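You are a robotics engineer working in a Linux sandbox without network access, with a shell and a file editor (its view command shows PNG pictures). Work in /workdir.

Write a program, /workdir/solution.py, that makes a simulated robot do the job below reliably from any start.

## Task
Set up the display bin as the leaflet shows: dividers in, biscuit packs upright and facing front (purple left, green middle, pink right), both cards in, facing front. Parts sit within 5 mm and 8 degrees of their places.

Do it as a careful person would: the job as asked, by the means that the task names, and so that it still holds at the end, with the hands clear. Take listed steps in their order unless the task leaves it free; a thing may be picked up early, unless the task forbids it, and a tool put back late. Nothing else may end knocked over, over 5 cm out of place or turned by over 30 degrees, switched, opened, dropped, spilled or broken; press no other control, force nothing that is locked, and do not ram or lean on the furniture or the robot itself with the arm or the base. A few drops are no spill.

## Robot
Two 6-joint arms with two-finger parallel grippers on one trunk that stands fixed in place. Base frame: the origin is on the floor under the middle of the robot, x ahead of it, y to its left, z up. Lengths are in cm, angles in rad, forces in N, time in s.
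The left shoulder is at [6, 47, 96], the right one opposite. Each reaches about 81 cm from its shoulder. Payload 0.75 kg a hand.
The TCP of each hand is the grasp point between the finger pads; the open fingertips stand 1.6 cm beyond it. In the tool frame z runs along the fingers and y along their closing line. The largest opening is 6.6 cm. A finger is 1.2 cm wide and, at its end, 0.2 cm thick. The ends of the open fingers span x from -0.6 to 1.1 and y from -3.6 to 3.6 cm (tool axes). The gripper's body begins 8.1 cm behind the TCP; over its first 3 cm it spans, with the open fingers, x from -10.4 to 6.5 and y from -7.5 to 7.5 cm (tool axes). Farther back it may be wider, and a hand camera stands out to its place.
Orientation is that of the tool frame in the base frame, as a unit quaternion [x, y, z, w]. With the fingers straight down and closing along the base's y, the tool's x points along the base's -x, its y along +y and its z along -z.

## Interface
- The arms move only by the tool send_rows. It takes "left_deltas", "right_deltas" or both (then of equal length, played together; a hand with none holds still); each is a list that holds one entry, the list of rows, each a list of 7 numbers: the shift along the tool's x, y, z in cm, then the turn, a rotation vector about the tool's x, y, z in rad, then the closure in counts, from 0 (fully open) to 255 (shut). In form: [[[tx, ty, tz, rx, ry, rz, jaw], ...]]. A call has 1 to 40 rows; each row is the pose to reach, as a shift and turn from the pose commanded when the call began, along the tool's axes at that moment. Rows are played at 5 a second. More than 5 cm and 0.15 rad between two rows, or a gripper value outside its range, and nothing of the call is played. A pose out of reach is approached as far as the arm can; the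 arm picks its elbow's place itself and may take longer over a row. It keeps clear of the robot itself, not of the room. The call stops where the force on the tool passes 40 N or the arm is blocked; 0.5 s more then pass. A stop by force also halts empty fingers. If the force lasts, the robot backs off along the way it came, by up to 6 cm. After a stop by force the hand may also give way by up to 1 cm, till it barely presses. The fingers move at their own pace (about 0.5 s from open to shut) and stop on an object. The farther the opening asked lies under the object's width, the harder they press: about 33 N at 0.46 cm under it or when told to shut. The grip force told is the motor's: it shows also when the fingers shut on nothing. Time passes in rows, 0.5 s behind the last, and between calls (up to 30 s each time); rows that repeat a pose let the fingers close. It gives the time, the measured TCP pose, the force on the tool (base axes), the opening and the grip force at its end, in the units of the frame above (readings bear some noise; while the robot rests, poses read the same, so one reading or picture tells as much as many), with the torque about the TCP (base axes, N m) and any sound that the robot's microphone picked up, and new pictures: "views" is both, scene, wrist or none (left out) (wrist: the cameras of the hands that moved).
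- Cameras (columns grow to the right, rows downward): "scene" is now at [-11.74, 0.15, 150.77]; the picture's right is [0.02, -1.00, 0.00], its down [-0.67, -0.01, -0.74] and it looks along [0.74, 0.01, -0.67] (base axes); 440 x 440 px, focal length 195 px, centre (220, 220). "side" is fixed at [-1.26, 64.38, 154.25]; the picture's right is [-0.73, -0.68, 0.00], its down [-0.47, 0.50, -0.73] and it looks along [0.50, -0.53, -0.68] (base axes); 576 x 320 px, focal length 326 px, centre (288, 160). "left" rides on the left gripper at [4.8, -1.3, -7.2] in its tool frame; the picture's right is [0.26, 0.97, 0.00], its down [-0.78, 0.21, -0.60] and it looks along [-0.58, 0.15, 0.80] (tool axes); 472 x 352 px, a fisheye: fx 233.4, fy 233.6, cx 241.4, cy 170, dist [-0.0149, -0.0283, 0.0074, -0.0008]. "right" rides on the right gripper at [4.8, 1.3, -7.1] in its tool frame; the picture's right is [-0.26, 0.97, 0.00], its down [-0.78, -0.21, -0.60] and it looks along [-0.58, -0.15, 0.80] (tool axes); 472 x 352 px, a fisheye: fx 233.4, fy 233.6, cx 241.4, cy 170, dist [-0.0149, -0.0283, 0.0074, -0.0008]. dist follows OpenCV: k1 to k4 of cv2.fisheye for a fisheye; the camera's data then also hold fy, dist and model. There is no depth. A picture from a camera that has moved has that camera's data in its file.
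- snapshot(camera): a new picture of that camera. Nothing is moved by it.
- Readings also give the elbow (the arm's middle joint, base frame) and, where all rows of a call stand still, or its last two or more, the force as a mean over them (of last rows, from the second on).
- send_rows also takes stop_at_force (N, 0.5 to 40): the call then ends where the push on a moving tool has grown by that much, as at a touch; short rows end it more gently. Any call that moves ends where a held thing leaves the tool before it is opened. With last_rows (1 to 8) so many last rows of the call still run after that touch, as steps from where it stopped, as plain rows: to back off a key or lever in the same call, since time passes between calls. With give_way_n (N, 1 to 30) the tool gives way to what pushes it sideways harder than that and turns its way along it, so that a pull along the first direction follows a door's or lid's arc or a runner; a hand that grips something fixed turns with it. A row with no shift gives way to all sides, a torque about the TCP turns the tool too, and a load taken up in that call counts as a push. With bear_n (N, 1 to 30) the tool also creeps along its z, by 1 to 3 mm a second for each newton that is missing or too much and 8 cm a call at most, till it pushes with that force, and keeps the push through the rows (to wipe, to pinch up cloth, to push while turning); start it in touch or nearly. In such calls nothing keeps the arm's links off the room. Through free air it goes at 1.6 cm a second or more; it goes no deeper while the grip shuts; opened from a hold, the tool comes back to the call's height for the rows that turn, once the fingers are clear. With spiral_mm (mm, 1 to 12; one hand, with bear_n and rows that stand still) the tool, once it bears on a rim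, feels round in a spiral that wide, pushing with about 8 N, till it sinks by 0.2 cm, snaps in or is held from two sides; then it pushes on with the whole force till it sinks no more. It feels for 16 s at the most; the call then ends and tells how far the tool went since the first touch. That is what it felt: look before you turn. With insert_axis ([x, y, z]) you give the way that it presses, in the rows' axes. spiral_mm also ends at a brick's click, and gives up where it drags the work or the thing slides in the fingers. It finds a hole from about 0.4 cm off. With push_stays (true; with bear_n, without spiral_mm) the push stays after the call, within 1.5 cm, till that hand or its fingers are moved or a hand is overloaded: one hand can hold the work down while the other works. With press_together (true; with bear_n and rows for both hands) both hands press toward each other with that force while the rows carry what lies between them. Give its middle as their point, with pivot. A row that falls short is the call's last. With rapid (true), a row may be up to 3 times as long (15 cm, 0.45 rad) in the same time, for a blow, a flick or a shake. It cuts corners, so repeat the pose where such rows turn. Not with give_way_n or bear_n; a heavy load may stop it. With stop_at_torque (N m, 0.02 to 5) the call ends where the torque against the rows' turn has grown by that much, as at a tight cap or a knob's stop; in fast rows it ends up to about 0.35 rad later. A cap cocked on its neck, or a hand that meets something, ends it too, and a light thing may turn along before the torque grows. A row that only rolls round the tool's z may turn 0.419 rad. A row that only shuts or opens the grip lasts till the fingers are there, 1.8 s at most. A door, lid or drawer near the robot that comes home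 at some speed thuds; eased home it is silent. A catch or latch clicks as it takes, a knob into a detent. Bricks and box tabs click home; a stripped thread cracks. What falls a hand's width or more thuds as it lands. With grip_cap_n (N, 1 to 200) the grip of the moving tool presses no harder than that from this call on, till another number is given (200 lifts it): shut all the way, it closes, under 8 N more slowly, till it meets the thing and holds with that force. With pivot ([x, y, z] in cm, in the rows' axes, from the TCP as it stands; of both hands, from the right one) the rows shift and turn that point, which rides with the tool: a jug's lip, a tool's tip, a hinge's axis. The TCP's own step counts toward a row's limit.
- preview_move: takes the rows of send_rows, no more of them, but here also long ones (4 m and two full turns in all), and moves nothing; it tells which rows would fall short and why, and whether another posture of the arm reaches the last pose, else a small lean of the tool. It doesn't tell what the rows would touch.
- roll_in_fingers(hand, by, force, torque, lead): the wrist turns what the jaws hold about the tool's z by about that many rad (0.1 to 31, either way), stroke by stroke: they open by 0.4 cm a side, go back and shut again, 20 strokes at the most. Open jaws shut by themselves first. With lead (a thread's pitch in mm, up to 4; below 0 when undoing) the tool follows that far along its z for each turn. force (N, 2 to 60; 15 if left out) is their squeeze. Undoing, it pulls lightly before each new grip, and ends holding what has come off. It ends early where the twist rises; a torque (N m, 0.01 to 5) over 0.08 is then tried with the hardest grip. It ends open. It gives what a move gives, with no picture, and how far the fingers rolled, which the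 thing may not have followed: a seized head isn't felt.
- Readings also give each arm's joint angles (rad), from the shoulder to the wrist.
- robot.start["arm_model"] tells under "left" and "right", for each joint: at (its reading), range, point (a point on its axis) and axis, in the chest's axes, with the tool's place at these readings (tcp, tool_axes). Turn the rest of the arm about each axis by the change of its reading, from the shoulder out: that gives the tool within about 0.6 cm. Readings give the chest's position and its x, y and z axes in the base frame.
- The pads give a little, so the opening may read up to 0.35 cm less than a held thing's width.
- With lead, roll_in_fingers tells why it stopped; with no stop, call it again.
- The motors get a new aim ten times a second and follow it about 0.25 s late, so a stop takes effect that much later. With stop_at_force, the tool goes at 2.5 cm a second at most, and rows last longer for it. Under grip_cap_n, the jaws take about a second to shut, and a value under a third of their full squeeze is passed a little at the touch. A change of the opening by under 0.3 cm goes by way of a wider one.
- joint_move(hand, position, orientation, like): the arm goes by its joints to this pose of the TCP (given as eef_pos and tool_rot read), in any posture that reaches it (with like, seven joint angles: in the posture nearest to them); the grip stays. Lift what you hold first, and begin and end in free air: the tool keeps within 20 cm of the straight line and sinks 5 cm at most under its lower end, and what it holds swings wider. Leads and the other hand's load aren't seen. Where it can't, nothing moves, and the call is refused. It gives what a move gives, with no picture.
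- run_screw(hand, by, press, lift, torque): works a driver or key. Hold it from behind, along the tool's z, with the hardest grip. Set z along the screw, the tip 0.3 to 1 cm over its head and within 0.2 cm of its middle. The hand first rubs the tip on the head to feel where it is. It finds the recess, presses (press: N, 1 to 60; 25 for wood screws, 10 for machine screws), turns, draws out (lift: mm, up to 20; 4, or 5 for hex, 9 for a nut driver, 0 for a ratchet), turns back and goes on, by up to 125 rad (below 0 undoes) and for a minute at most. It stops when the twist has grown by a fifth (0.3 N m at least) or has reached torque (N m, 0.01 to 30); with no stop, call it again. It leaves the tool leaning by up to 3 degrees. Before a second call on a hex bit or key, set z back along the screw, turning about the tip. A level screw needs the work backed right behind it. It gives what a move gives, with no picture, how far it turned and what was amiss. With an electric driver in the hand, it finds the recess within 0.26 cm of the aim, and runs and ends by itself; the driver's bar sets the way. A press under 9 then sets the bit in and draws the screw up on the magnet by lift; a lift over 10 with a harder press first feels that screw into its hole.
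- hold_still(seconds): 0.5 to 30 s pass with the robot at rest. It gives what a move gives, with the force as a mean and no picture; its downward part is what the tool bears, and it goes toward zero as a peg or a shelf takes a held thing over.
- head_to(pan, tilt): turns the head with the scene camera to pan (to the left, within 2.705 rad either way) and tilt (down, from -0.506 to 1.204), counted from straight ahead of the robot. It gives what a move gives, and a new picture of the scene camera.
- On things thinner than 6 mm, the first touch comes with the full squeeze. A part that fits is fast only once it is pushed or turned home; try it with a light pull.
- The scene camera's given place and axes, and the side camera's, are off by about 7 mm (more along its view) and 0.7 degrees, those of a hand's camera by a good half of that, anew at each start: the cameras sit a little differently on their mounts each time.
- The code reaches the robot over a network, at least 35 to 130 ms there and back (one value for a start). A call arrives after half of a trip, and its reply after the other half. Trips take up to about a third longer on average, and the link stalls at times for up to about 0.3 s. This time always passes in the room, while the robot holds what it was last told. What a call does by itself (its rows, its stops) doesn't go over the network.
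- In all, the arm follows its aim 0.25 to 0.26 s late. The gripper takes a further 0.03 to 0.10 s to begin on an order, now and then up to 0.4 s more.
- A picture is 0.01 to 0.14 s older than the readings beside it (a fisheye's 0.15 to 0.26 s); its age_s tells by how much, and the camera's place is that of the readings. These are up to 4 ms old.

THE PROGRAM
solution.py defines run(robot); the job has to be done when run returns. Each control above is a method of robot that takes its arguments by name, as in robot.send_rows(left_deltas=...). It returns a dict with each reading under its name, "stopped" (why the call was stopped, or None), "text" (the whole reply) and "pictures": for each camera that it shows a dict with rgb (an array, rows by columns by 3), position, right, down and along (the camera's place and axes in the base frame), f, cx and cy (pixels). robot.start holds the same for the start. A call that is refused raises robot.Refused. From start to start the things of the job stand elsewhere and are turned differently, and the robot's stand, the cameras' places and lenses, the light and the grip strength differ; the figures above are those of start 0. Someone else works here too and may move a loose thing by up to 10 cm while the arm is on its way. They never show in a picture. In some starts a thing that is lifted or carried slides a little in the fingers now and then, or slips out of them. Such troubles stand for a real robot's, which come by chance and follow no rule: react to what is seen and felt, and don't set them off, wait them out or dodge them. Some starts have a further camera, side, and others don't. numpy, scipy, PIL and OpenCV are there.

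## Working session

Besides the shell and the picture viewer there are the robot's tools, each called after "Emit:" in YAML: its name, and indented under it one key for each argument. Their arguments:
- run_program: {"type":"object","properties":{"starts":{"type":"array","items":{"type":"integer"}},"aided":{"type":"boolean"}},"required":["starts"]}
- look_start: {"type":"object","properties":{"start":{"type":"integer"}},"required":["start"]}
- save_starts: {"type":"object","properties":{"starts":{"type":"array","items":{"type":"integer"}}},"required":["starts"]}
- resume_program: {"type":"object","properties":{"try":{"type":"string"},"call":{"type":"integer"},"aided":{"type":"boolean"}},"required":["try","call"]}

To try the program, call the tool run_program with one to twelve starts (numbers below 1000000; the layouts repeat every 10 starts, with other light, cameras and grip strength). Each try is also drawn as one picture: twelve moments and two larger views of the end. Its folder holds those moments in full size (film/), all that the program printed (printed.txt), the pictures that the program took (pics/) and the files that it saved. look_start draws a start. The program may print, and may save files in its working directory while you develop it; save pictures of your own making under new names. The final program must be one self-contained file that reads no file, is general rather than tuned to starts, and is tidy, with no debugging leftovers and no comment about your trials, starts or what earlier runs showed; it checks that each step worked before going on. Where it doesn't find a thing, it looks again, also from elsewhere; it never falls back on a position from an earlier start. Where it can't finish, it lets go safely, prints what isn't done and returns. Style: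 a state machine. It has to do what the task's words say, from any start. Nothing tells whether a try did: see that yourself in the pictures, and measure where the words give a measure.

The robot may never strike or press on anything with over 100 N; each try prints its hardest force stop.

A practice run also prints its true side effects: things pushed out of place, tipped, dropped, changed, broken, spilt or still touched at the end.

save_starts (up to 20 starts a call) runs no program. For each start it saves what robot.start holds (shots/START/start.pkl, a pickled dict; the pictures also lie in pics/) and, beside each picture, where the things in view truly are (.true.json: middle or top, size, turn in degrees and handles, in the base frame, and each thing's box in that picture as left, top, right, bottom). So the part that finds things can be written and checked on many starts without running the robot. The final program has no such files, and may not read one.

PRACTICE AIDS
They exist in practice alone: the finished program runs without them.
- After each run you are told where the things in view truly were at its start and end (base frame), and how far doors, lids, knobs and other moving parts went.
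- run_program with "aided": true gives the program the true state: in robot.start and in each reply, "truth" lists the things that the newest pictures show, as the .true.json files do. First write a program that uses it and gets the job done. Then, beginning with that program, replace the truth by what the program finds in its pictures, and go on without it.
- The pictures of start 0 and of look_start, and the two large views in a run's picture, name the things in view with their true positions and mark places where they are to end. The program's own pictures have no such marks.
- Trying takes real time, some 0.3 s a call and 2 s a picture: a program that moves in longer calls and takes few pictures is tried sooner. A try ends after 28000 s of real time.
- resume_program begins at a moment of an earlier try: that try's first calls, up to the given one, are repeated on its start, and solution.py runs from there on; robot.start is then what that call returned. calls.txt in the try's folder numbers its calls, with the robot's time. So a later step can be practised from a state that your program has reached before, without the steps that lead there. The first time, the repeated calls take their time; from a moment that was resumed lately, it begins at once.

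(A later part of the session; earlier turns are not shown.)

```bash
cd /workdir; cat src/h_job.py
```

```text
# ---------------------------------------------------------------- the job

# How many rounds, and how many troubles, one task may take before it is left undone.
MOST_ROUNDS, MOST_TROUBLES = 40, 8


def lane(pose, low, high, margin):
    """An upright box around the given corners of a thing's frame."""
    return Solids.box([low[0] - margin, low[1] - margin, -200], [high[0] + margin, high[1] + margin, 200]).at(pose)


class Job:
    """The state machine. Each state is a method that returns the name of the next state."""

    def __init__(self, robot):
        self.room = Room(robot)
        self.work = Work(self.room)
        self.state, self.undone = "choose", []
        self.rounds, self.troubles = Counter(), Counter()
        self.calibrated, self.written_off, self.failed_passes = False, 0, 0
        self.bin_home = self.rack_home = self.part = self.picker = None

    def step(self):
        try:
            self.state = getattr(self, self.state)()
        except (Trouble, self.room.robot.Refused) as trouble:
            print(f"{self.task}, {self.state}: {trouble}")
            self.troubles[self.task] += 1
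            self.state = "choose" if self.state == "recover" else "recover"

    @property
    def place(self):
        """The next place to be filled."""
        return next((place for place in PLACES if place not in self.room.placed and place.name not in self.undone), None)

    @property
    def task(self):
        tasks = ["finding the bin and the rack"] * (not (self.room.bin and self.room.rack))
        tasks += [place.name for place in PLACES if place not in self.room.placed]
        tasks += ["putting the bin back"] * (self.bin_home is not None) + ["putting the rack back"] * (self.rack_home is not None)
        return next((task for task in tasks if task not in self.undone), "parking")

    @property
    def bin_goal(self):
        """The pose of the bin while it is filled; the farther it is off the middle, the nearer it has to be."""
        pose = self.room.bin.pose
        return pose if self.room.placed else flat(WORKING_X - 0.35 * abs(pose[1, 3]), pose[1, 3], self.room.table, heading(pose))

    def lanes(self):
        """Where no pack is to be left lying."""
        room = self.room
        solids = lane(self.bin_goal, [-20, -13.3], [30, 13.3], 3.5)
        if room.stock or self.rack_home is not None:
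            solids = solids + lane(shift(y=room.rack.pose[1, 3]), [50, -9], [90, 9], 3)
        return solids

    def in_the_way(self, solids):
        packs = [pack for pack in self.room.packs if solids.clearance(carry(pack.pose, pack.skin)) < 0]
        return min(packs, key=lambda pack: pack.pose[0, 3], default=None)

    def reach(self, arm, place, grip):
        """By how many cm the arm reaches a place, and the way down to it, with this grip on the part."""
        return min(arm.reserve(raised(self.bin_goal @ place.seat @ grip, cm)) for cm in (0, place.approach))

    def least_reach(self, place):
        """The reach to ask for at a place: less than usual where no grip of either arm has that much."""
        return min(0.5, max(self.reach(arm, place, grip) for arm in self.room.arms for grip in setting_grips(place.kind, arm)) - 0.3)

    def choices(self, arm, place):
        """The grips with which an arm can set a part into its place."""
        least = self.least_reach(place)
        return [grip for grip in setting_grips(place.kind, arm) if self.reach(arm, place, grip) > least]

    def ready(self, arm):
        """Whether an arm holds the next part in a way that lets it set it in."""
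        place, grip = self.place, inv(arm.held.grasp)
        return (place is not None and arm.held.kind == place.kind and place.admits(grip)
                and self.reach(arm, place, grip) > self.least_reach(place) - 1.2)

    def plate_choices(self, arm, index):
        """The grips on a plate in the rack that also serve at its place in the bin, or all where none does."""
        kind = STOCK[index]
        place = self.place if kind == self.place.kind else [place for place in PLACES if place.kind == kind][STOCK[:index].count(kind)]
        return self.choices(arm, place) or setting_grips(kind, arm)

    def rack_cost(self, arm):
        """Gives, for a pose of the rack, by how much its plates are out of reach."""
        choices = {index: self.plate_choices(arm, index) for index in self.room.stock}
        return lambda pose: max(1.0 - min(1.0, max(arm.reserve(pose @ shift(TIPPING) @ groove(index, lean=TIPPED) @ grip) for grip in grips))
                                for index, grips in choices.items())

    def lying_cost(self, arm, part, clutter):
        """Gives, for a pose of a lying part, how far it is from one in which it can be picked up.

        A card has to stick out over the table's edge with one end, so that it can be pinched.
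        """
        room, rim, length = self.room, part.skin, part.half[0]
        grips = passing_grips(arm)[:1] + SHIFTING_GRIPS[-6:] if part.kind in FLAVOURS else EDGE_GRIPS[:6]

        def cost(pose):
            overlap, far = -clutter.clearance(carry(pose, rim)), np.linalg.norm(pose[:2, 3] - arm.shoulder[:2])
            if part.kind in CARDS:
                inward, askew = (inv(room.brink) @ pose)[1, 3], abs(room.brink[:3, 0] @ pose[:3, 0])
                return (abs(inward - 0.35 * length) + 0.8 * length * askew ** 2 + 0.5 * max(0, abs(pose[0, 3] - 42) - 8)
                        + 20 * max(0, 1.1 - inward) + 3 * max(0, overlap + 0.1))
            outward = max(0, far - 72, abs(pose[1, 3] - room.bin.pose[1, 3]) - 49)
            return 2 * max(0, overlap) + 2 * outward - handiest(arm, pose, grips, clutter)[0]
        return cost

    # ------------------------------------------------------------ states

    def choose(self):
        room, place, task = self.room, self.place, self.task
        self.rounds[task] += 1
        if self.rounds[task] > MOST_ROUNDS or self.troubles[task] > MOST_TROUBLES:
            return "give_up"
        if not room.bin or not room.rack:
            return "finish" if self.undone else "survey" if self.calibrated else "calibrate"
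        if room.bin_in_doubt:
            return "find_bin"
        if room.holder:
            return "insert" if self.ready(room.holder) else "hand_over"
        if len(room.missing) > self.written_off:
            return "search"
        if place is None:
            return {"putting the bin back": "return_bin", "putting the rack back": "return_rack", "parking": "finish"}[task]
        if room.bin.pose[0, 3] > self.bin_goal[0, 3] + 0.8:
            self.part, self.picker = self.in_the_way(lane(self.bin_goal, [-10.7, -13.3], [0, 13.3], 2.0)), None
            return "shift_pack" if self.part else "pull_bin"
        self.part = next((plate for plate in room.strays if plate.kind == place.kind), None)
        return "take_pack" if place.kind in FLAVOURS else "take_stray" if self.part else "take_plate"

    def calibrate(self):
        room = self.room
        for arm in room.arms:
            room.park(arm)
        for arm in room.arms:
            views = []
            room.travel(arm, posture(arm, SURVEY[self.troubles[self.task] % len(SURVEY)]))
            for opening in (1.2, 3.0, 4.8, WIDEST):
                arm.grip(opening)
                views.append(room.look(arm))
            if not calibrate_mount(arm, views):
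                raise Trouble(f"the {arm.side} camera does not show the fingers")
        self.calibrated = True
        return "survey"

    def survey(self):
        room, views = self.room, []
        for arm in room.arms:
            for view in room.tour(arm):
                room.observe(view)
                views.append(view)
            for x, y, side in ((-3, 3, (-0.7, 0.2, 1)), (0, 6, (0.1, 0.8, 1)), (0, 0, (-0.4, 0.4, 1))) if room.bin else ():
                for view in room.views_of(arm, carry(room.bin.pose, [x, y * arm.sign, 2]), [side], 22):
                    room.observe(view)
            room.park(arm)
        for view in views:
            view.refresh()
        if not room.bin:
            raise Trouble("the bin is not to be seen")
        room.sight_leaflet(views)
        if not room.sight_rack([view for view in views if spot_rack(view, room.table)][:3], 5):
            raise Trouble("the rack is not to be seen")
        return "choose"

    def search(self):
        """Looks for missing parts: plates at the rack, and then anything around the last lead and over the whole table."""
        room, tried = self.room, []

        def views():
            first = room.left if room.lead is None else room.nearer(room.lead)
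            if room.lead is not None:
                yield from room.views_of(first, [*room.lead[:2, 3], room.table], ((-0.6, 0.4, 1), (-0.6, -0.3, 1)), 28)
            if set(room.missing) & set(PLATES):
                yield from room.views_of(room.nearer(room.rack.pose), room.rack.pose[:3, 3], ((-1, 0, 1), (-0.5, 0.6, 1)), 30)
            for arm in (first, room.other(first)):
                yield from room.tour(arm)
                room.park(arm)

        for view in views():
            room.observe(view)
            for kind in set(room.missing) & set(PLATES):
                for guess in room.spot_strays(view, kind):
                    if kind in room.missing and all(apart(guess, other)[0] > 5 for other in tried):
                        tried.append(guess)
                        room.find_stray(kind, guess)
            if len(room.missing) <= self.written_off:
                break
        self.written_off = len(room.missing)
        return "choose"

    def search_again(self):
        """Starts over in the search for the part that is needed now, having moved any pack that may hide it."""
        self.written_off = 0
        self.troubles[self.task] += 2
        self.part, self.picker = next((pack for pack in self.room.packs if pack.pose[2, 3] > self.room.table + 1.4), None), None
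        print(f"{self.task}: no such part is to be seen")
        return "shift_pack" if self.part else "choose"

    def find_bin(self):
        room = self.room
        self.work.look_at_bin(room.other(room.holder) if room.holder else room.arms[self.troubles[self.task] % 2])
        return "choose"

    def pull_bin(self):
        if self.bin_home is None:
            self.bin_home = self.room.bin.pose
        self.work.pull_bin(self.bin_goal)
        return "choose"

    def take_plate(self):
        room = self.room
        arm = room.nearer(room.rack.pose)
        index = min((index for index, plate in room.stock.items() if plate.kind == self.place.kind), default=None)
        if index is None:
            return "search_again"
        self.work.look_at_rack()
        if self.rack_cost(arm)(room.rack.pose) > 0.6:
            return "pull_rack"
        pose = room.rack.pose @ shift(TIPPING) @ groove(index, lean=TIPPED)
        grip = max(self.plate_choices(arm, index), key=lambda grip: min(arm.reserve(pose @ grip), 0.3))
        self.work.pick_plate(arm, index, grip)
        return "choose"

    def take_stray(self):
        """Picks up a fallen plate, or has it pushed to where it can be picked up."""
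        room, plate = self.room, self.part
        clutter, grips = room.clutter([plate]) + room.top, stray_grips(plate)
        arm, (spare, grip) = max(((arm, handiest(arm, plate.lying, grips, clutter)) for arm in room.arms), key=lambda pair: pair[1][0])
        print("  spare %.2f" % spare, arm.side, next(i for i, g in enumerate(grips) if g is grip))
        if spare < -0.2:
            return "push_part"
        self.work.pick_stray(arm, plate, grip)
        self.failed_passes = 0
        return "choose"

    def pull_rack(self):
        """Draws the rack nearer by the top edge of a plate in it."""
        room = self.room
        arm, start, reach = room.nearer(room.rack.pose), room.rack.pose, self.rack_cost(room.nearer(room.rack.pose))
        if self.rack_home is None:
            self.rack_home = start
        plate = max(room.stock.values(), key=lambda plate: plate.kind == "divider")
        length, height, thickness = PLATES[plate.kind][0]
        back = (carry(inv(start) @ plate.pose, [0, height, -thickness]), np.array([-1, 0, 0]), 0.6 * length)
        fixed = room.clutter([room.rack, *room.stock.values(), *room.packs]) + room.top

        def cost(pose):
            rim = carry(pose, grid([-6, -2, 2, 6], [-9, 9], [1]))
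            return (reach(pose) + 0.04 * abs(wrap(heading(pose) - heading(self.rack_home)))
                    + 0.15 * abs(pose[1, 3] - self.rack_home[1, 3]) + max(0, 1.5 - fixed.clearance(rim)))

        path, poses = plan_push(arm, start, [back], 8.0, 1.6, cost, fixed)
        if not path:
            raise Trouble("no pull brings the rack nearer")
        swept = [lane(pose, [-6.1, -6], [6.1, 6], 1.5) + lane(pose, [-2, -9], [5, 9], 1) for pose in poses[2:]]
        self.part, self.picker = self.in_the_way(sum(swept, Solids())), None
        if self.part:
            return "shift_pack"
        self.work.push(arm, path)
        room.move_rack(poses[-2])
        return "choose"

    def take_pack(self):
        """Picks the handiest pack of the next flavour, or has it moved to where it can be picked."""
        room, options = self.room, []
        pickers = [room.other(arm) for arm in room.arms if self.choices(arm, self.place)]
        for pack in room.packs:
            if pack.kind == self.place.kind:
                picker = max(pickers, key=lambda arm: arm is room.nearer(pack.pose))
                spare, grip = handiest(picker, pack.lying, passing_grips(picker), room.clutter([pack]) + room.top)
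                across = spare < 0 and picker is not room.nearer(pack.pose)
                options.append(((pack.setbacks // 2 + across, -spare), pack, picker, spare, grip))
        if not options:
            return "search_again"
        _, self.part, self.picker, spare, grip = min(options, key=lambda option: option[0])
        if spare < 0 or room.cover(self.part):
            return "shift_pack"
        self.work.pick_pack(self.picker, self.part, grip)
        self.failed_passes = 0
        return "choose"

    def shift_pack(self):
        """Picks a pack, or the one that lies on it, in any way, to lay it down elsewhere."""
        room = self.room
        pack = self.part = room.cover(self.part) or self.part
        arm = room.nearer(pack.pose)
        spare, grip = handiest(arm, pack.lying, SHIFTING_GRIPS, room.clutter([pack]) + room.top)
        if spare < -0.1:
            return "push_part"
        self.work.pick_pack(arm, pack, grip)
        return "put_down"

    def put_down(self):
        arm = self.room.holder
        spot = self.work.free_spot(arm, self.picker, Solids()) if self.picker is self.room.other(arm) else None
        for keep_clear in (self.lanes(), lane(self.bin_goal, [-10.7, -13.3], [30, 13.3], 2.0)):
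            spot = self.work.free_spot(arm, arm, keep_clear) if spot is None else spot
        if spot is None:
            raise Trouble("there is no free spot on the table")
        self.work.put_down(arm, spot)
        return "choose"

    def push_part(self):
        """Pushes a part that no grip fits into a better pose, or clears a pack next to it away."""
        room, part = self.room, self.part
        arm, clutter = room.nearer(part.pose), room.clutter([part])
        if part.kind in CARDS and (room.brink is None or room.nearer(room.brink) is not arm):
            room.find_brink(arm)
            return "choose"
        if self.work.nudge(arm, part, self.lying_cost(arm, part, clutter)):
            return "choose"
        near = [pack for pack in room.packs if pack is not part and apart(pack.pose, part.pose)[0] < part.half[0] + 10
                and handiest(room.nearer(pack.pose), pack.lying, SHIFTING_GRIPS, room.clutter([pack]))[0] >= -0.1]
        if not near:
            raise Trouble(f"a {part.kind} part lies where it cannot be got at")
        self.part, self.picker = min(near, key=lambda pack: apart(pack.pose, part.pose)[0]), None
        return "shift_pack"

    def hand_over(self):
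        """Passes the held part to the other hand: with a grip that can set it in, or else with one that leads to such a grip."""
        giver, grips = self.room.holder, []
        thing, taker = giver.held, self.room.other(giver)
        lay_down = thing.by_edges and thing.kind in FLAVOURS
        if self.place and thing.kind == self.place.kind:
            grips, own = self.choices(taker, self.place), self.choices(giver, self.place)
            if not lay_down:
                grips += sorted(holding_grips(thing.kind), key=lambda grip: not any(hands_apart(thing.kind, grip, each) for each in own))
        options = list(itertools.islice(self.work.passes(giver, grips), self.failed_passes + 1))
        if not options:
            return "put_down" if lay_down else "let_go"
        self.failed_passes += 1
        self.work.hand_over(giver, *options[-1])
        self.failed_passes = 0
        return "choose"

    def let_go(self):
        self.work.let_go(self.room.holder)
        return "choose"

    def insert(self):
        arm = self.room.holder
        self.work.insert(arm, self.place)
        self.room.park(arm)
        return "choose"

    def return_bin(self):
        self.part, self.picker = self.in_the_way(lane(self.bin_home, [-25, -13.3], [10.8, 13.3], 1.0)), None
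        if self.part:
            return "shift_pack"
        self.work.push_bin(self.bin_home)
        self.bin_home = None
        return "choose"

    def return_rack(self):
        room, home = self.room, self.rack_home
        self.work.look_at_rack()

        def cost(pose):
            return apart(pose, home)[0] + 0.15 * apart(pose, home)[1]

        if cost(room.rack.pose) < 2.0:
            self.rack_home = None
            return "choose"
        arm = room.nearer(room.rack.pose)
        path, poses = plan_push(arm, room.rack.pose, box_faces(RACK, RACK[2], 1.2), 8.0, 1.0, cost, room.clutter([room.rack]))
        if not path:
            raise Trouble("no push brings the rack home")
        self.work.push(arm, path)
        room.move_rack(poses[-2])
        return "choose"

    def recover(self):
        if self.part:
            self.part.setbacks += 1
        for arm in sorted(self.room.arms, key=lambda arm: arm.held is not None):
            self.work.get_clear(arm)
        return "choose"

    def give_up(self):
        """Leaves the present task undone."""
        self.undone.append(self.task)
        return None if self.undone[-1] == "parking" else "choose"

    def finish(self):
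        for arm in self.room.arms:
            self.room.park(arm)
        return None


def run(robot):
    job = Job(robot)
    while job.state:
        job.step()
    print("Not done: " + ", ".join(job.undone) if job.undone else "The display bin is set up.")
```

```bash
cd /workdir; cat src/g_work.py | head -330
```

```text
# ---------------------------------------------------------------- grips and pushes

TIP = np.array([0.3, 0, 1.62])
FINE_FINGERS = fingers(0.0, finger_skin(0.1))
PACK_SQUEEZE, PLATE_SQUEEZE, EDGE_SQUEEZE = 8.0, 25.0, 6.0
# By how much the fingers open wider than a part that they are about to pinch.
PLAY = 1.7
# The lean, in degrees, that a plate is given in its groove to bring the hand nearer, and how far its top then comes.
TIPPED, TIPPING = -4, 1.1
# How a part that is pinched by its faces may have slid in the fingers.
IN_PLANE = spread([0.8, 0.8, 0.12], [0.7, 0.7, 8])
# The same for a part that is held by its top and bottom edges, which may also droop.
BY_EDGES = spread([0.8, 0.3, 0.8], [3, 14, 5])
# Poses in which a part may pass from one hand to the other, the usual one first.
MEETINGS = [shift(27.5, 0, 90) @ turn("y", 30) @ UPRIGHT] + [
    shift(x, 0, z) @ turn("z", yaw) @ turn("y", pitch) @ turn("x", roll) @ UPRIGHT for x, z in ((27.5, 90), (31, 97))
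    for yaw, pitch, roll in grid(range(-180, 180, 30), range(-90, 91, 15), range(-180, 180, 30))]
# Where the middle of the bin is within reach of both arms.
WORKING_X = 42.7


def side_grip(sign, tilt, offset, depth=0.75):
    """The tool in the frame of a lying part that it grips by the top and bottom edges, at its left or right end."""
    depth = (depth - 0.45 * abs(np.sin(np.radians(tilt)))) / np.cos(np.radians(tilt))
    return turn("z", 90 - 90 * sign) @ shift(-offset) @ turn("y", 180 - tilt) @ shift(-TIP[0], 0, depth - TIP[2])


def top_grip(sign, tilt, along, height):
    """The tool in the frame of an upright part that it pinches from above, leaning to the part's left or right."""
    c, s = np.cos(np.radians(tilt)), np.sin(np.radians(tilt))
    x, z = np.array([-sign * c, -s, 0]), np.array([sign * s, -c, 0])
    return frame(np.stack([x, np.cross(z, x), z], 1), [-sign * along, height, 0]) @ shift(*-TIP)


def passing_grips(arm):
    """Grips on a lying pack that leave its top edge free for the other hand."""
    return [side_grip(arm.sign, tilt, 2.0) for tilt in (20, 12, 28)]


SHIFTING_GRIPS = [side_grip(sign, tilt, offset) for tilt, offset in ((10, 0.5), (0, 0), (20, 1.5), (30, 2), (40, 2.3), (48, 2.9))
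                  for sign in (1, -1)]
# Only the stiff dividers are taken by their edges; a card would buckle.
EDGE_GRIPS = [side_grip(sign, tilt, offset, 0.3) for offset in (0, 2) for tilt in (5, 20, 35) for sign in (1, -1)]


def setting_grips(kind, arm):
    """Pinches at a part's top edge with which to set it into the bin, best first."""
    length, height, _ = BOXES[kind][1]
    if kind in FLAVOURS:
        return [top_grip(sign, tilt, along, 1.0) for sign in (arm.sign, -arm.sign) for tilt in (33, 24, 12) for along in (0.3, 1.0)]
    return [top_grip(sign, tilt, along, height - 1.8) for along in (0, 0.2 * length, 0.4 * length)
            for tilt in (15, 22, 29, 35) for sign in (1, -1)]


def stray_grips(plate):
    """All ways to take a fallen plate, in the frame that it lies in; better ones first."""
    length, height, _ = plate.half
    sides = ((0, height, length), (180, height, length), (90, length, height), (-90, length, height))
    pinches = [turn("z", edge) @ top_grip(sign, tilt, along * span, extent - depth)
               for depth, along, tilt in grid((1.9, 1.2), (0, 0.5, -0.5), (15, 35, -15)) for edge, extent, span in sides for sign in (1, -1)]
    return pinches[:72] + ([] if plate.kind in CARDS else EDGE_GRIPS) + pinches[72:]


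def holding_grips(kind):
    """Pinches at a part's ends and bottom edge, by which to hold it while the other hand takes a new grip."""
    length, height, _ = BOXES[kind][1]
    return [turn("z", edge) @ top_grip(sign, tilt, 0, extent - 2.1) for tilt in (0, 25, -25)
            for edge, extent in ((90, length), (-90, length), (180, height)) for sign in (1, -1)]


def hands_apart(kind, held, taken):
    """Whether one hand has room to pinch a part that the other holds, both grips given in the part's frame."""
    _, height, thickness = BOXES[kind][1]
    holder, taker = finger_bodies(2 * (thickness if abs(held[2, 1]) > 0.7 else height) + 0.8), inv(held) @ taken
    tips, body = carry(taker, np.r_[fingers(2 * thickness), fingers(2 * thickness + PLAY)]), carry(taker, HAND_SKIN)
    return holder.clearance(tips) > 0.15 and min(holder.clearance(body), HAND_BODY.clearance(np.r_[tips, body])) > 0.8


def opening_for(grip):
    """How wide the fingers open to take a lying pack or a fallen plate."""
    return WIDEST if abs(grip[2, 1]) < 0.7 else 0.3 + PLAY


def leeway(arm, pose, opening, clutter):
    """How many cm there are to spare, in reach and in room, when the hand comes down to a pose."""
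    return min(arm.reserve(pose), arm.reserve(raised(pose, 7)), clutter.clearance(carry(pose, HAND_SKIN)) - 0.5,
               2 * clutter.clearance(carry(pose, fingers(opening))) + 0.4)


def handiest(arm, pose, grips, clutter):
    """The most that any of the grips on a lying part leaves to spare, and that grip; earlier ones are preferred."""
    spare = [min(leeway(arm, pose @ grip, opening_for(grip), clutter), 1.0) - i * min(0.02, 0.4 / len(grips))
             for i, grip in enumerate(grips)]
    return max(spare), grips[np.argmax(spare)]


def box_faces(half, top, corner):
    """The upright faces of a box: the middle of the top edge, the way inward and the half length to push on."""
    return [(np.array([-x * half[0], -y * half[1], top]), np.array([x, y, 0]), abs(y * half[0] + x * half[1]) - corner)
            for x, y in ((1, 0), (-1, 0), (0, 1), (0, -1))]


def pusher(arm, point, inward, depth):
    """The pose at which the shut fingers reach below a point on a top edge and touch there, or None.

    They stand as upright as the arm's reach allows.
    """
    x, y, _ = point - arm.shoulder
    best, most = None, 0
    for tilt in range(12, 56, 2):
        lean = turn("z", np.degrees(np.arctan2(y, x))) @ turn("y", 180 - tilt)
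        tips = carry(lean, FINE_FINGERS)
        top = tips[:, 2].min() + min(depth, 1.7 * np.tan(np.radians(78 - tilt)))
        low = tips[tips[:, 2] < top]
        lead = low[low @ inward > (low @ inward).max() - 0.05].mean(0)
        pose = shift(*(point - [lead[0], lead[1], top])) @ lean
        if arm.reserve(pose) > most:
            best, most = pose, arm.reserve(pose)
        if most > 1.3:
            break
    return best


def strokes(pose, faces, radius):
    """The pushes on a thing's faces, each as the point pushed, the way inward and the poses that the thing passes.

    The thing turns by the push's lever over the square of the radius at which it rests on the table.
    """
    level = flat(*pose[:3, 3], heading(pose))
    for (middle, inward, half), part, angle in itertools.product(faces, np.linspace(-1, 1, 7), (-20, 0, 20)):
        point, way = middle + part * half * np.cross([0, 0, 1], inward), carry(turn("z", angle), inward)
        lever = np.cross(point, way)[2]
        cm = 0.7 * radius / np.hypot(radius, lever)
        half_turn = turn("z", np.degrees(lever / radius ** 2) * cm / 2)
        move = level @ half_turn @ shift(*way * cm) @ half_turn @ inv(level)
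        poses = list(itertools.accumulate([move] * 10, lambda at, step: step @ at, initial=pose))
        for count in (2, 4, 5, 6, 8, 10):
            yield point, inward, poses[:count + 1]


def plan_push(arm, pose, faces, radius, depth, cost, clutter, body=Solids()):
    """The hand's path for the push that lowers the cost of a thing's pose most, and the poses of the thing.

    The fingers keep clear of the clutter, and of the body, which moves with the thing.
    """
    options = [(cost(poses[-1]) + 0.03 * len(poses), *touch, poses) for *touch, poses in strokes(pose, faces, radius)]
    now = cost(pose)
    for after, point, inward, poses in sorted(options, key=lambda option: option[0]):
        if after > now - 0.1:
            break
        path = []
        for at in [pose @ shift(*-0.5 * inward), *poses]:
            hand = pusher(arm, carry(at, point), at[:3, :3] @ inward, depth if path else min(depth, 1.0))
            if hand is None or (clutter + body.at(at)).clearance(carry(hand, np.r_[HAND_SKIN, fingers(0)])) < -0.2:
                break
            path.append(hand)
        else:
            return path, poses
    return None, None


# ---------------------------------------------------------------- the hands' work


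class Work:
    """What the hands do. Every step is checked, and raises Trouble where it did not work."""

    def __init__(self, room):
        self.room = room

    def hold(self, arm, thing):
        thing.grasp, arm.held = inv(arm.pose) @ thing.pose, thing

    def fits(self, arm, width):
        return abs(arm.width - width) < (0.5 if width > 1 else 0.2)

    def close(self, arm, width, force):
        arm.grip(0, force)
        if not self.fits(arm, width):
            raise Trouble(f"the {arm.side} fingers shut to {arm.width:.2f} cm, not to {width:.2f}")

    def check_hold(self, arm):
        if not self.fits(arm, arm.held.width):
            raise Trouble(f"the {arm.side} hand has lost its hold, the fingers stand at {arm.width:.2f} cm")

    def get_clear(self, arm):
        """Lets go of anything that is not meant to be held, and draws the hand back into free air."""
        room, other = self.room, self.room.other(arm)
        arm.note(room.robot.hold_still(seconds=0.5))
        if arm.held and not self.fits(arm, arm.held.width):
            room.lead, arm.held = arm.held.pose, None
        if not arm.held and arm.opening < arm.width - 0.1:
            arm.grip(min(arm.width + 0.8, WIDEST))
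        if room.obstacles(arm).clearance(arm.skin(arm.q)) < 1.0:
            arm.goal = arm.q
            ways = [arm.over(arm.pose, 8), arm.pose @ shift(z=-5)]
            near_other = (other.body() + solids_of([other.held])).clearance(arm.skin(arm.q)) < 2.0
            if not arm.held and (near_other or arm.pose[2, 2] > -0.4):
                ways.reverse()
            arm.line(next((way for way in ways if arm.joints_for(way, 0.04) is not None), arm.pose), 1.0)
        if other.held:
            room.park(arm)

    def lower(self, arm, pose, step=0.8):
        arm.line(pose, step)
        for _ in range(3):
            if arm.pose[2, 3] > pose[2, 3] + 0.3:
                arm.settle(pose, 0.3, tries=1)
        if arm.pose[2, 3] > pose[2, 3] + 0.5:
            raise Trouble(f"the {arm.side} hand met something on its way down")

    def measure_grasp(self, arm, views, sigma):
        """Finds how the held thing lies in the hand."""
        room, thing = self.room, arm.held
        self.check_hold(arm)
        reaches = (14, 9, 6, 5)
        fit = room.refit(thing, views, sigma, reaches)
        if fit.score < 0.75:
            pivot = shift(*carry(inv(thing.grasp), TIP)[:2])
            swings = pivot @ slides(1.6, 0.4, 60) @ inv(pivot)
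            starts = seek(thing.shape, views, thing.pose, swings, 0.25, room.screens(views[0].arm, [thing]))
            fit = max(fit, room.refit(thing, views, sigma, reaches[1:], starts), key=lambda each: each.hits * (1.3 if each is fit else 1))
        print("  grasp %.2f/%d" % (fit.score, fit.count), (to_six(inv(thing.pose) @ fit.pose) * [10, 10, 10, 57, 57, 57]).round(1), arm.width)
        if fit.score < 0.55 or fit.hits < 12:
            raise Trouble(f"the {thing.kind} part does not show in the {arm.side} hand")
        thing.pose = fit.pose
        room.read_card(thing, views[0])
        self.hold(arm, thing)
        if apart(fit.pose, thing.pose)[1] > 90:
            raise Trouble(f"the {thing.kind} card is the other way round")

    def face_of(self, pose, watcher):
        """The side from which a watcher sees the face, or the back, of a part at this pose."""
        return pose[:3, 2] * np.sign(pose[:3, 2] @ [-1, watcher.sign, 0.5]) + [-0.3, 0.3 * watcher.sign, 0.9]

    def inspect(self, arm):
        """Measures the grasp with the hand's own camera where that faces the part, and else with the other hand's."""
        room, thing, watcher = self.room, arm.held, self.room.other(arm)
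        self.check_hold(arm)
        if thing.by_edges:
            self.measure_grasp(arm, [room.look(arm)], BY_EDGES)
        else:
            view = room.look_at(watcher, thing.pose[:3, 3], self.face_of(thing.pose, watcher), 24, [(thing, IN_PLANE)])
            self.measure_grasp(arm, [view], IN_PLANE)

    # ------------------------------------------------------------ from hand to hand

    def passes(self, giver, grips):
        """Those of the grips with which the other hand can take the held part, each with a pose to do it in."""
        taker, kind, held = self.room.other(giver), giver.held.kind, inv(giver.held.grasp)
        fixed = self.room.clutter() + self.room.top

        def reserve(arm, pose):
            return min(arm.reserve(pose), arm.reserve(pose @ shift(z=-6)), 8)

        def clear(arm, q, other, at):
            return (fixed + FOREARM_BODY.at(other.links(at)[1])).clearance(arm.skin(q)) > 1.5

        for grip in filter(lambda grip: hands_apart(kind, held, grip), grips):
            for poses in (MEETINGS[:1], MEETINGS[1:]):
                poses = [pose for pose in poses if reserve(giver, pose @ held) > 2 and reserve(taker, pose @ grip) > 2]
                for pose in sorted(poses, key=lambda pose: -min(reserve(giver, pose @ held), reserve(taker, pose @ grip)))[:20]:
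                    mine, theirs = giver.joints_for(pose @ held), [taker.joints_for(pose @ grip @ shift(z=cm)) for cm in (0, -6)]
                    if all(q is not None and mine is not None and clear(giver, mine, taker, q) and clear(taker, q, giver, mine)
                           for q in theirs):
                        yield grip, pose
                        break

    def hand_over(self, giver, grip, meeting):
        """Brings the held part round the bin to the meeting, where the other hand takes it with the given grip."""
        room, thing, taker = self.room, giver.held, self.room.other(giver)
        aside = shift(y=np.clip(thing.pose[1, 3], -22, 22)) @ meeting @ inv(thing.grasp)
        if thing.pose[0, 3] > meeting[0, 3] + 5 and giver.reserve(aside) > 1:
            room.go(giver, aside)
        room.go(giver, meeting @ inv(thing.grasp))
        self.inspect(giver)
        if not hands_apart(thing.kind, inv(thing.grasp), grip):
            raise Trouble(f"the {thing.kind} part has slid in the fingers")
        goal, faced = thing.pose @ grip, thing.by_edges
        taker.opening = 2 * thing.half[2] + PLAY
        room.go(taker, goal @ shift(z=-6))
        taker.line(goal, 1.0)
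        self.close(taker, 2 * thing.half[2], PACK_SQUEEZE if thing.kind in FLAVOURS else PLATE_SQUEEZE)
        self.hold(taker, thing)
        giver.held = None
        giver.grip(min(giver.width + PLAY, WIDEST))
        giver.line(giver.pose @ shift(z=-5))
        if faced:
            self.measure_grasp(taker, [room.look(giver)], spread(0.5, 5))

    # ------------------------------------------------------------ packs

    def pick_pack(self, arm, pack, grip):
        room, planned = self.room, pack.lying
        arm.opening = WIDEST
        room.go(arm, raised(planned @ grip, 6))
        if pack not in room.observe(room.look(arm)):
            room.forget(pack)
            raise Trouble("a pack is not where it was")
        goal, above = pack.lying @ grip, pack.lying @ shift(z=2.4) @ grip
        cm, degrees = apart(planned, pack.lying)
        if cm > 1.5 or degrees > 25 or leeway(arm, goal, WIDEST, room.clutter([pack]) + room.top) < -0.6:
            raise Trouble("a pack has moved")
        room.calibration.release(pack)
        arm.line(above)
        arm.settle(above, 0.15)
        self.lower(arm, goal)
        self.close(arm, 2 * PACK[1], PACK_SQUEEZE)
        room.forget(pack)
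        self.hold(arm, pack)
        arm.line(raised(goal, 6))
        self.check_hold(arm)

    def free_spot(self, arm, picker, keep_clear):
        """A pose on the table for the pack that an arm holds, at which the picker can take it for a hand-over."""
        room, pack = self.room, arm.held
        clutter, options = room.clutter(), []
        flip = turn("x", 0 if pack.grasp[2, 2] < 0 else 180)
        grip = flip @ inv(pack.grasp)
        own = np.arange(2, 50, 2) if picker is arm else np.arange(-22, 23, 2)
        for x, y, degrees in grid(np.arange(25, 58, 2), own * arm.sign, np.arange(-180, 180, 30)):
            spot = flat(x, y, room.table + pack.rest, degrees)
            if arm.reserve(spot @ grip) > 1.5 and picker.reserve(spot @ passing_grips(picker)[0]) > 1.5:
                rim = carry(spot, grid([-3.8, 0, 3.8], [-4, -2, 0, 2, 4], [0]))
                room_left = min(clutter.clearance(rim), keep_clear.clearance(rim) + 1.5)
                if room_left > 0.8:
                    options.append((0.03 * apart(spot, pack.pose)[0] - min(room_left, 2.5), spot))
        for _, spot in sorted(options, key=lambda option: option[0]):
            if min(leeway(arm, spot @ grip, WIDEST, clutter), handiest(picker, spot, passing_grips(picker), clutter)[0]) > 0.4:
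                return spot @ flip
```

```bash
cd /workdir; cat src/g_work.py | tail -n +331
```

```text
        return None

    def put_down(self, arm, spot):
        room, pack = self.room, arm.held
        room.go(arm, raised(spot @ inv(pack.grasp), 5))
        self.check_hold(arm)
        goal = spot @ inv(pack.grasp)
        arm.line(raised(goal, 0.15), 0.8)
        arm.grip(WIDEST)
        arm.held, pack.pose, pack.credit = None, spot, 1
        room.packs.append(pack)
        arm.line(raised(goal, 6))
        room.observe(room.look(arm))

    def let_go(self, arm):
        """Stands a pinched part on the freest spot of the table and opens the fingers."""
        room, thing, clutter = self.room, arm.held, self.room.clutter()
        down = turn("y", 180)
        height = room.table + 0.1 - carry(down @ thing.grasp, thing.skin)[:, 2].min()
        spots = [shift(x, y * arm.sign, height) @ down for x, y in grid(range(28, 52, 3), range(20, 50, 3))]
        spot = max(spots, key=lambda spot: min(arm.reserve(spot), clutter.clearance(carry(spot @ thing.grasp, thing.skin))))
        room.go(arm, raised(spot, 5))
        arm.line(spot, 0.8)
        arm.grip(WIDEST)
        room.lead, arm.held = thing.pose, None
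        arm.line(raised(spot, 8))

    def push(self, arm, path):
        """Comes down beside a thing with shut fingers, pushes it along the path and rises again."""
        arm.opening = 0.0
        self.room.go(arm, arm.over(path[0], 5))
        arm.line(raised(path[0], 2))
        self.lower(arm, path[0], 0.6)
        arm.lines([*path[1:], path[-1], path[-1], raised(path[-2], 0.4), arm.over(path[-2], 5)], 0.8)

    def nudge(self, arm, part, cost):
        """Gives a lying part the push that lowers its cost most, and finds it again. Returns whether there was such a push."""
        room, clutter = self.room, self.room.clutter([part]) + self.room.top
        if part.kind in FLAVOURS:
            faces, radius, depth, body = box_faces(PACK, 0.1, 1.0), 2.2, 0.65, Solids.box(-CORE, CORE)
        else:
            faces, radius, depth, body = box_faces(part.half, 0.15, 1.0), 0.8 * np.hypot(*part.half[:2]), 0.45, Solids()
        path, poses = plan_push(arm, part.lying, faces, radius, depth, cost, clutter, body)
        if not path:
            return False
        room.calibration.release(part)
        self.push(arm, path)
        print("push from", part.pose[:2, 3], "%.0f" % heading(part.pose), "expect", poses[-1][:2, 3], "%.0f" % heading(poses[-1]))
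        part.pose, part.credit = poses[-1] @ part.flip, 1
        if part.kind in FLAVOURS:
            room.observe(room.look_at(arm, part.pose[:3, 3], (-0.7, 0.1 * arm.sign, 1), 20))
        else:
            room.strays.remove(part)
            room.lead = part.pose
            room.find_stray(part.kind, part.pose)
        return True

    # ------------------------------------------------------------ plates

    def pick_plate(self, arm, index, grip):
        """Comes down over a plate however it leans in its groove, tips it toward the robot, and draws it out."""
        room = self.room
        plate = room.stock[index]
        tipped = room.rack.pose @ groove(index, (inv(room.rack.pose) @ plate.pose)[1, 3], TIPPED)
        goal = tipped @ grip
        over = shift(*(carry(plate.pose @ grip, TIP) - carry(goal, TIP))[:2]) @ goal
        crowded = any(abs(other - index) == 1 for other in room.stock)
        arm.opening = 2 * plate.half[2] + (PLAY if crowded else 2 * PLAY)
        room.go(arm, arm.over(over, 7))
        arm.line(raised(over, 2.6))
        arm.settle(raised(over, 2.6), 0.2, tries=3)
        self.lower(arm, over)
        arm.opening = 2 * plate.half[2] + 0.6
        arm.line(goal, 0.3)
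        self.close(arm, 0.25, PLATE_SQUEEZE)
        del room.stock[index]
        plate.pose = arm.pose @ inv(grip)
        self.hold(arm, plate)
        arm.line(raised(goal, 2.2), 0.5)
        arm.line(arm.over(goal, 9))
        self.check_hold(arm)

    def straddle(self, arm, goal, spare):
        """Sets one finger down beside a lying plate and edges the plate over, so that the other finger clears it too."""
        tip = shift(*TIP + [0, WIDEST / 2, 0])
        rolled = tip @ turn("x", 6) @ inv(tip)
        start, end = goal @ shift(y=0.7 - spare), goal @ shift(y=-0.4 - spare)
        arm.line(start @ shift(z=-2.4) @ rolled)
        self.lower(arm, start @ rolled, 0.5)
        arm.lines([end @ rolled, end @ rolled, end, end, goal @ shift(y=-0.4)], 0.25)

    def pick_stray(self, arm, plate, grip):
        """Takes a fallen plate, by its faces or by its edges."""
        room, goal = self.room, plate.lying @ grip
        arm.opening = opening_for(grip)
        room.go(arm, arm.over(goal @ shift(z=-4), 1))
        room.strays.remove(plate)
        room.lead = plate.pose
        if arm.opening == WIDEST:
            self.straddle(arm, goal, WIDEST / 2 - plate.half[1])
            self.close(arm, 2 * plate.half[1] - 0.05, EDGE_SQUEEZE)
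        else:
            arm.line(goal @ shift(z=-2.4))
            arm.settle(goal @ shift(z=-2.4), 0.2, tries=3)
            arm.line(goal, 0.6)
            self.close(arm, 0.25, PLATE_SQUEEZE)
        plate.pose = arm.pose @ inv(grip) @ plate.flip
        self.hold(arm, plate)
        arm.lines([raised(goal, 2), arm.over(goal, 10)], 0.8)
        self.check_hold(arm)

    # ------------------------------------------------------------ the bin

    def goal(self, arm, place, cm):
        """The pose of the hand at which what it holds is this far over its place."""
        return raised(self.room.bin.pose @ place.seat @ inv(arm.held.grasp), cm)

    def watch(self, arm, place):
        """Measures the bin and the held thing with the other hand's camera; for a plate, with both."""
        room = self.room
        views = [room.look(each) for each in [room.other(arm)] + [arm] * (arm.held.kind in PLATES)]
        if not sum(room.bin in room.observe(view) for view in views):
            pose = room.sight_display(views[0], 0)
            if pose is None or apart(pose, room.bin.pose)[0] > 0.7:
                room.bin_in_doubt = True
                raise Trouble("the bin is not where it was")
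        self.measure_grasp(arm, views[:1], IN_PLANE)
        self.check_grip(arm, place)

    def check_grip(self, arm, place):
        if not place.admits(inv(arm.held.grasp)) or arm.reserve(self.goal(arm, place, 0)) < -1.0:
            raise Trouble(f"the {place.name} has slid too far in the fingers")

    def line_up(self, arm, place, cm):
        """Brings the lower edge of the held thing to rest exactly over its place."""
        length, height, _ = BOXES[place.kind][1]
        corners = np.array([[-length, -height, 0], [length, -height, 0]])
        for _ in range(5):
            arm.line(self.goal(arm, place, cm), 0.8)
            arm.settle(self.goal(arm, place, cm), 0.1, carry(arm.held.grasp, corners))
            self.watch(arm, place)
            off = carry(inv(raised(self.room.bin.pose @ place.seat, cm)) @ arm.held.pose, corners) - corners
            print("  off", off.ravel() * 10)
            if (np.abs(off) < ([0.18, 0.3, 0.15] if place.kind in PLATES else 0.35)).all():
                return
        raise Trouble(f"the {place.name} does not come to rest over its place")

    def ease_in(self, arm, place):
        """Dips one corner of a pack in beside a divider, eases that aside if it leans, and brings the other corner in."""
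        column, gate = np.sign(place.seat[1, 3]), place.gates[-1]
        side = column or -arm.sign
        corner = shift(-side * PACK[0], -PACK[1])
        dip = corner @ turn("z", -10 * side) @ inv(corner)
        away, close = shift(-0.5 * side, gate), shift((0.1 if column else 0.35) * side, gate)
        stops = [away, away @ dip, close @ dip, close @ shift(y=-1.7)]
        arm.lines([self.room.bin.pose @ place.seat @ stop @ inv(arm.held.grasp) for stop in stops for _ in range(2)], 0.4)
        before = arm.held.grasp
        self.watch(arm, place)
        if apart(before, arm.held.grasp)[1] > 7:
            raise Trouble(f"the {place.name} has caught on a rim")

    def insert(self, arm, place):
        """Sets the held thing into its place, while the other hand's camera watches."""
        room, thing, watcher = self.room, arm.held, self.room.other(arm)
        seat = room.bin.pose @ place.seat
        if thing.kind in PLATES:
            room.go(arm, arm.over(self.goal(arm, place, place.approach), 5))
            self.inspect(arm)
            self.check_grip(arm, place)
        room.go(arm, self.goal(arm, place, place.approach))
        arm.line(self.goal(arm, place, place.gates[0]))
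        self.check_hold(arm)
        subjects = [(thing, IN_PLANE), (Thing(thing.kind, seat), IN_PLANE / 3), (room.bin, spread(0.05, 0.2))]
        room.aim_at(watcher, raised(seat, place.gates[0] / 2)[:3, 3], self.face_of(seat, watcher), 22, subjects)
        for gate in place.gates:
            self.line_up(arm, place, gate)
        if thing.kind in FLAVOURS:
            self.ease_in(arm, place)
        else:
            self.lower(arm, self.goal(arm, place, place.gates[-1] - 1.6), 0.5)
        self.lower(arm, self.goal(arm, place, 0.25 if thing.kind in FLAVOURS else 0), 0.6)
        self.check_hold(arm)
        arm.grip(arm.width + 0.6)
        arm.held, room.placed[place] = None, thing
        room.follow_bin()
        arm.line(raised(arm.pose, 6), 1.0)
        self.check_seat(arm, place)

    def check_seat(self, arm, place):
        """Looks at the part that a hand has just set in, and takes it out again if it does not sit in its place."""
        room, thing = self.room, self.room.placed[place]
        view = room.look(room.other(arm))
        room.observe(view)
        fit = room.refit(thing, [view], spread(0.3, 4), (8, 5, 4))
        if fit.score < 0.5:
            starts = seek(thing.shape, [view], raised(thing.pose, 1.5), slides(2.0, 0.4, 30), 0.25, room.screens(view.arm, [thing]))
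            fit = room.refit(thing, [view], spread(0.5, 6), (8, 5, 4), starts)
        cm, degrees = apart(thing.pose, fit.pose)
        print("placed", place.name, "%.2f/%d" % (fit.score, fit.count), (to_six(inv(thing.pose) @ fit.pose) * [10, 10, 10, 57, 57, 57]).round(1))
        if fit.score > 0.65 and (cm > 0.5 or degrees > 6):
            goal, width = fit.pose @ inv(thing.grasp), thing.width
            arm.line(raised(goal, 3))
            self.lower(arm, goal)
            self.close(arm, width, PACK_SQUEEZE if thing.kind in FLAVOURS else PLATE_SQUEEZE)
            thing.pose = fit.pose
            self.hold(arm, room.placed.pop(place))
            raise Trouble(f"the {place.name} did not sit in its place")

    def look_at_bin(self, arm, cm=2):
        """Finds the bin, up to so many cm from where it is thought; a large change is checked by a second look."""
        room = self.room
        for side in ((-0.6, 0.4, 1), (-0.2, 0.8, 1), (-1, 0.6, 0.8), (-0.6, 0, 1)):
            for view in room.views_of(arm, carry(room.bin.pose, [-3, 3 * arm.sign, 2]), [side], 20 + cm):
                before = room.bin.pose
                pose = room.sight_display(view, cm) if room.placed else None
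                if pose is not None:
                    room.move_bin(pose)
                if room.bin in room.observe(view) or pose is not None:
                    if apart(before, room.bin.pose)[0] < 1.5:
                        room.bin_in_doubt = False
                        return
                    cm = 2
                else:
                    cm = 10
                    room.calibration.release(room.bin)
        room.bin_in_doubt = True
        raise Trouble("the bin does not show")

    def pull_bin(self, goal):
        """Draws the empty bin nearer by one of its ribs."""
        room = self.room
        arm = room.nearer(room.bin.pose)
        grip = shift(-1.5 * PITCH) @ UPRIGHT @ top_grip(arm.sign, 30, 0, 1.6)
        arm.opening = 2 * RIB + 1.1
        room.go(arm, raised(room.bin.pose @ grip, 7))
        if room.bin not in room.observe(room.look(arm)):
            room.bin_in_doubt = True
            raise Trouble("the bin is not where it was")
        arm.line(raised(room.bin.pose @ grip, 2.5))
        self.lower(arm, room.bin.pose @ grip)
        self.close(arm, 1.1, 20)
        arm.haul(goal @ grip)
        room.move_bin(shift(*(arm.pose - room.bin.pose @ grip)[:2, 3]) @ room.bin.pose)
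        arm.line(arm.pose)
        arm.grip(2 * RIB + 1.1)
        arm.line(raised(arm.pose, 7))
        self.look_at_bin(arm)

    def push_bin(self, home):
        """Pushes the bin back with the tips of the open fingers at the foot of its front."""
        room = self.room
        arm = room.nearer(home)
        watcher = room.other(arm)
        touch = shift(-10.6, 0, 0.8) @ turn("y", 180 - 24) @ shift(0.15, 0, -TIP[2])
        self.look_at_bin(watcher)
        arm.opening = WIDEST
        room.go(arm, raised(room.bin.pose @ shift(-0.8) @ touch, 7))
        self.lower(arm, room.bin.pose @ shift(-0.7) @ touch)
        arm.line(room.bin.pose @ touch, 0.4)
        for short in (2.0, 0.6, 0.0, 0.0):
            if (inv(room.bin.pose) @ home)[0, 3] > short + 0.15:
                move = home @ shift(-short) @ inv(room.bin.pose)
                arm.haul(move @ arm.pose)
                room.move_bin(move @ room.bin.pose)
                self.look_at_bin(watcher)
        arm.line(shift(-2) @ arm.pose)
        arm.line(raised(arm.pose, 7))

    def look_at_rack(self):
        room = self.room
        arm = room.nearer(room.rack.pose)
        for toward, distance, cm in (((-1, -0.2, 0.9), 24, 5), ((-0.7, 0.3, 1), 32, 12), ((-0.7, -0.3, 1), 32, 12)):
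            view = room.look_at(arm, carry(room.rack.pose, [0, 0, 3]), toward, distance)
            room.observe(view)
            if room.sight_rack([view], cm):
                return
        raise Trouble("the rack does not show")
```

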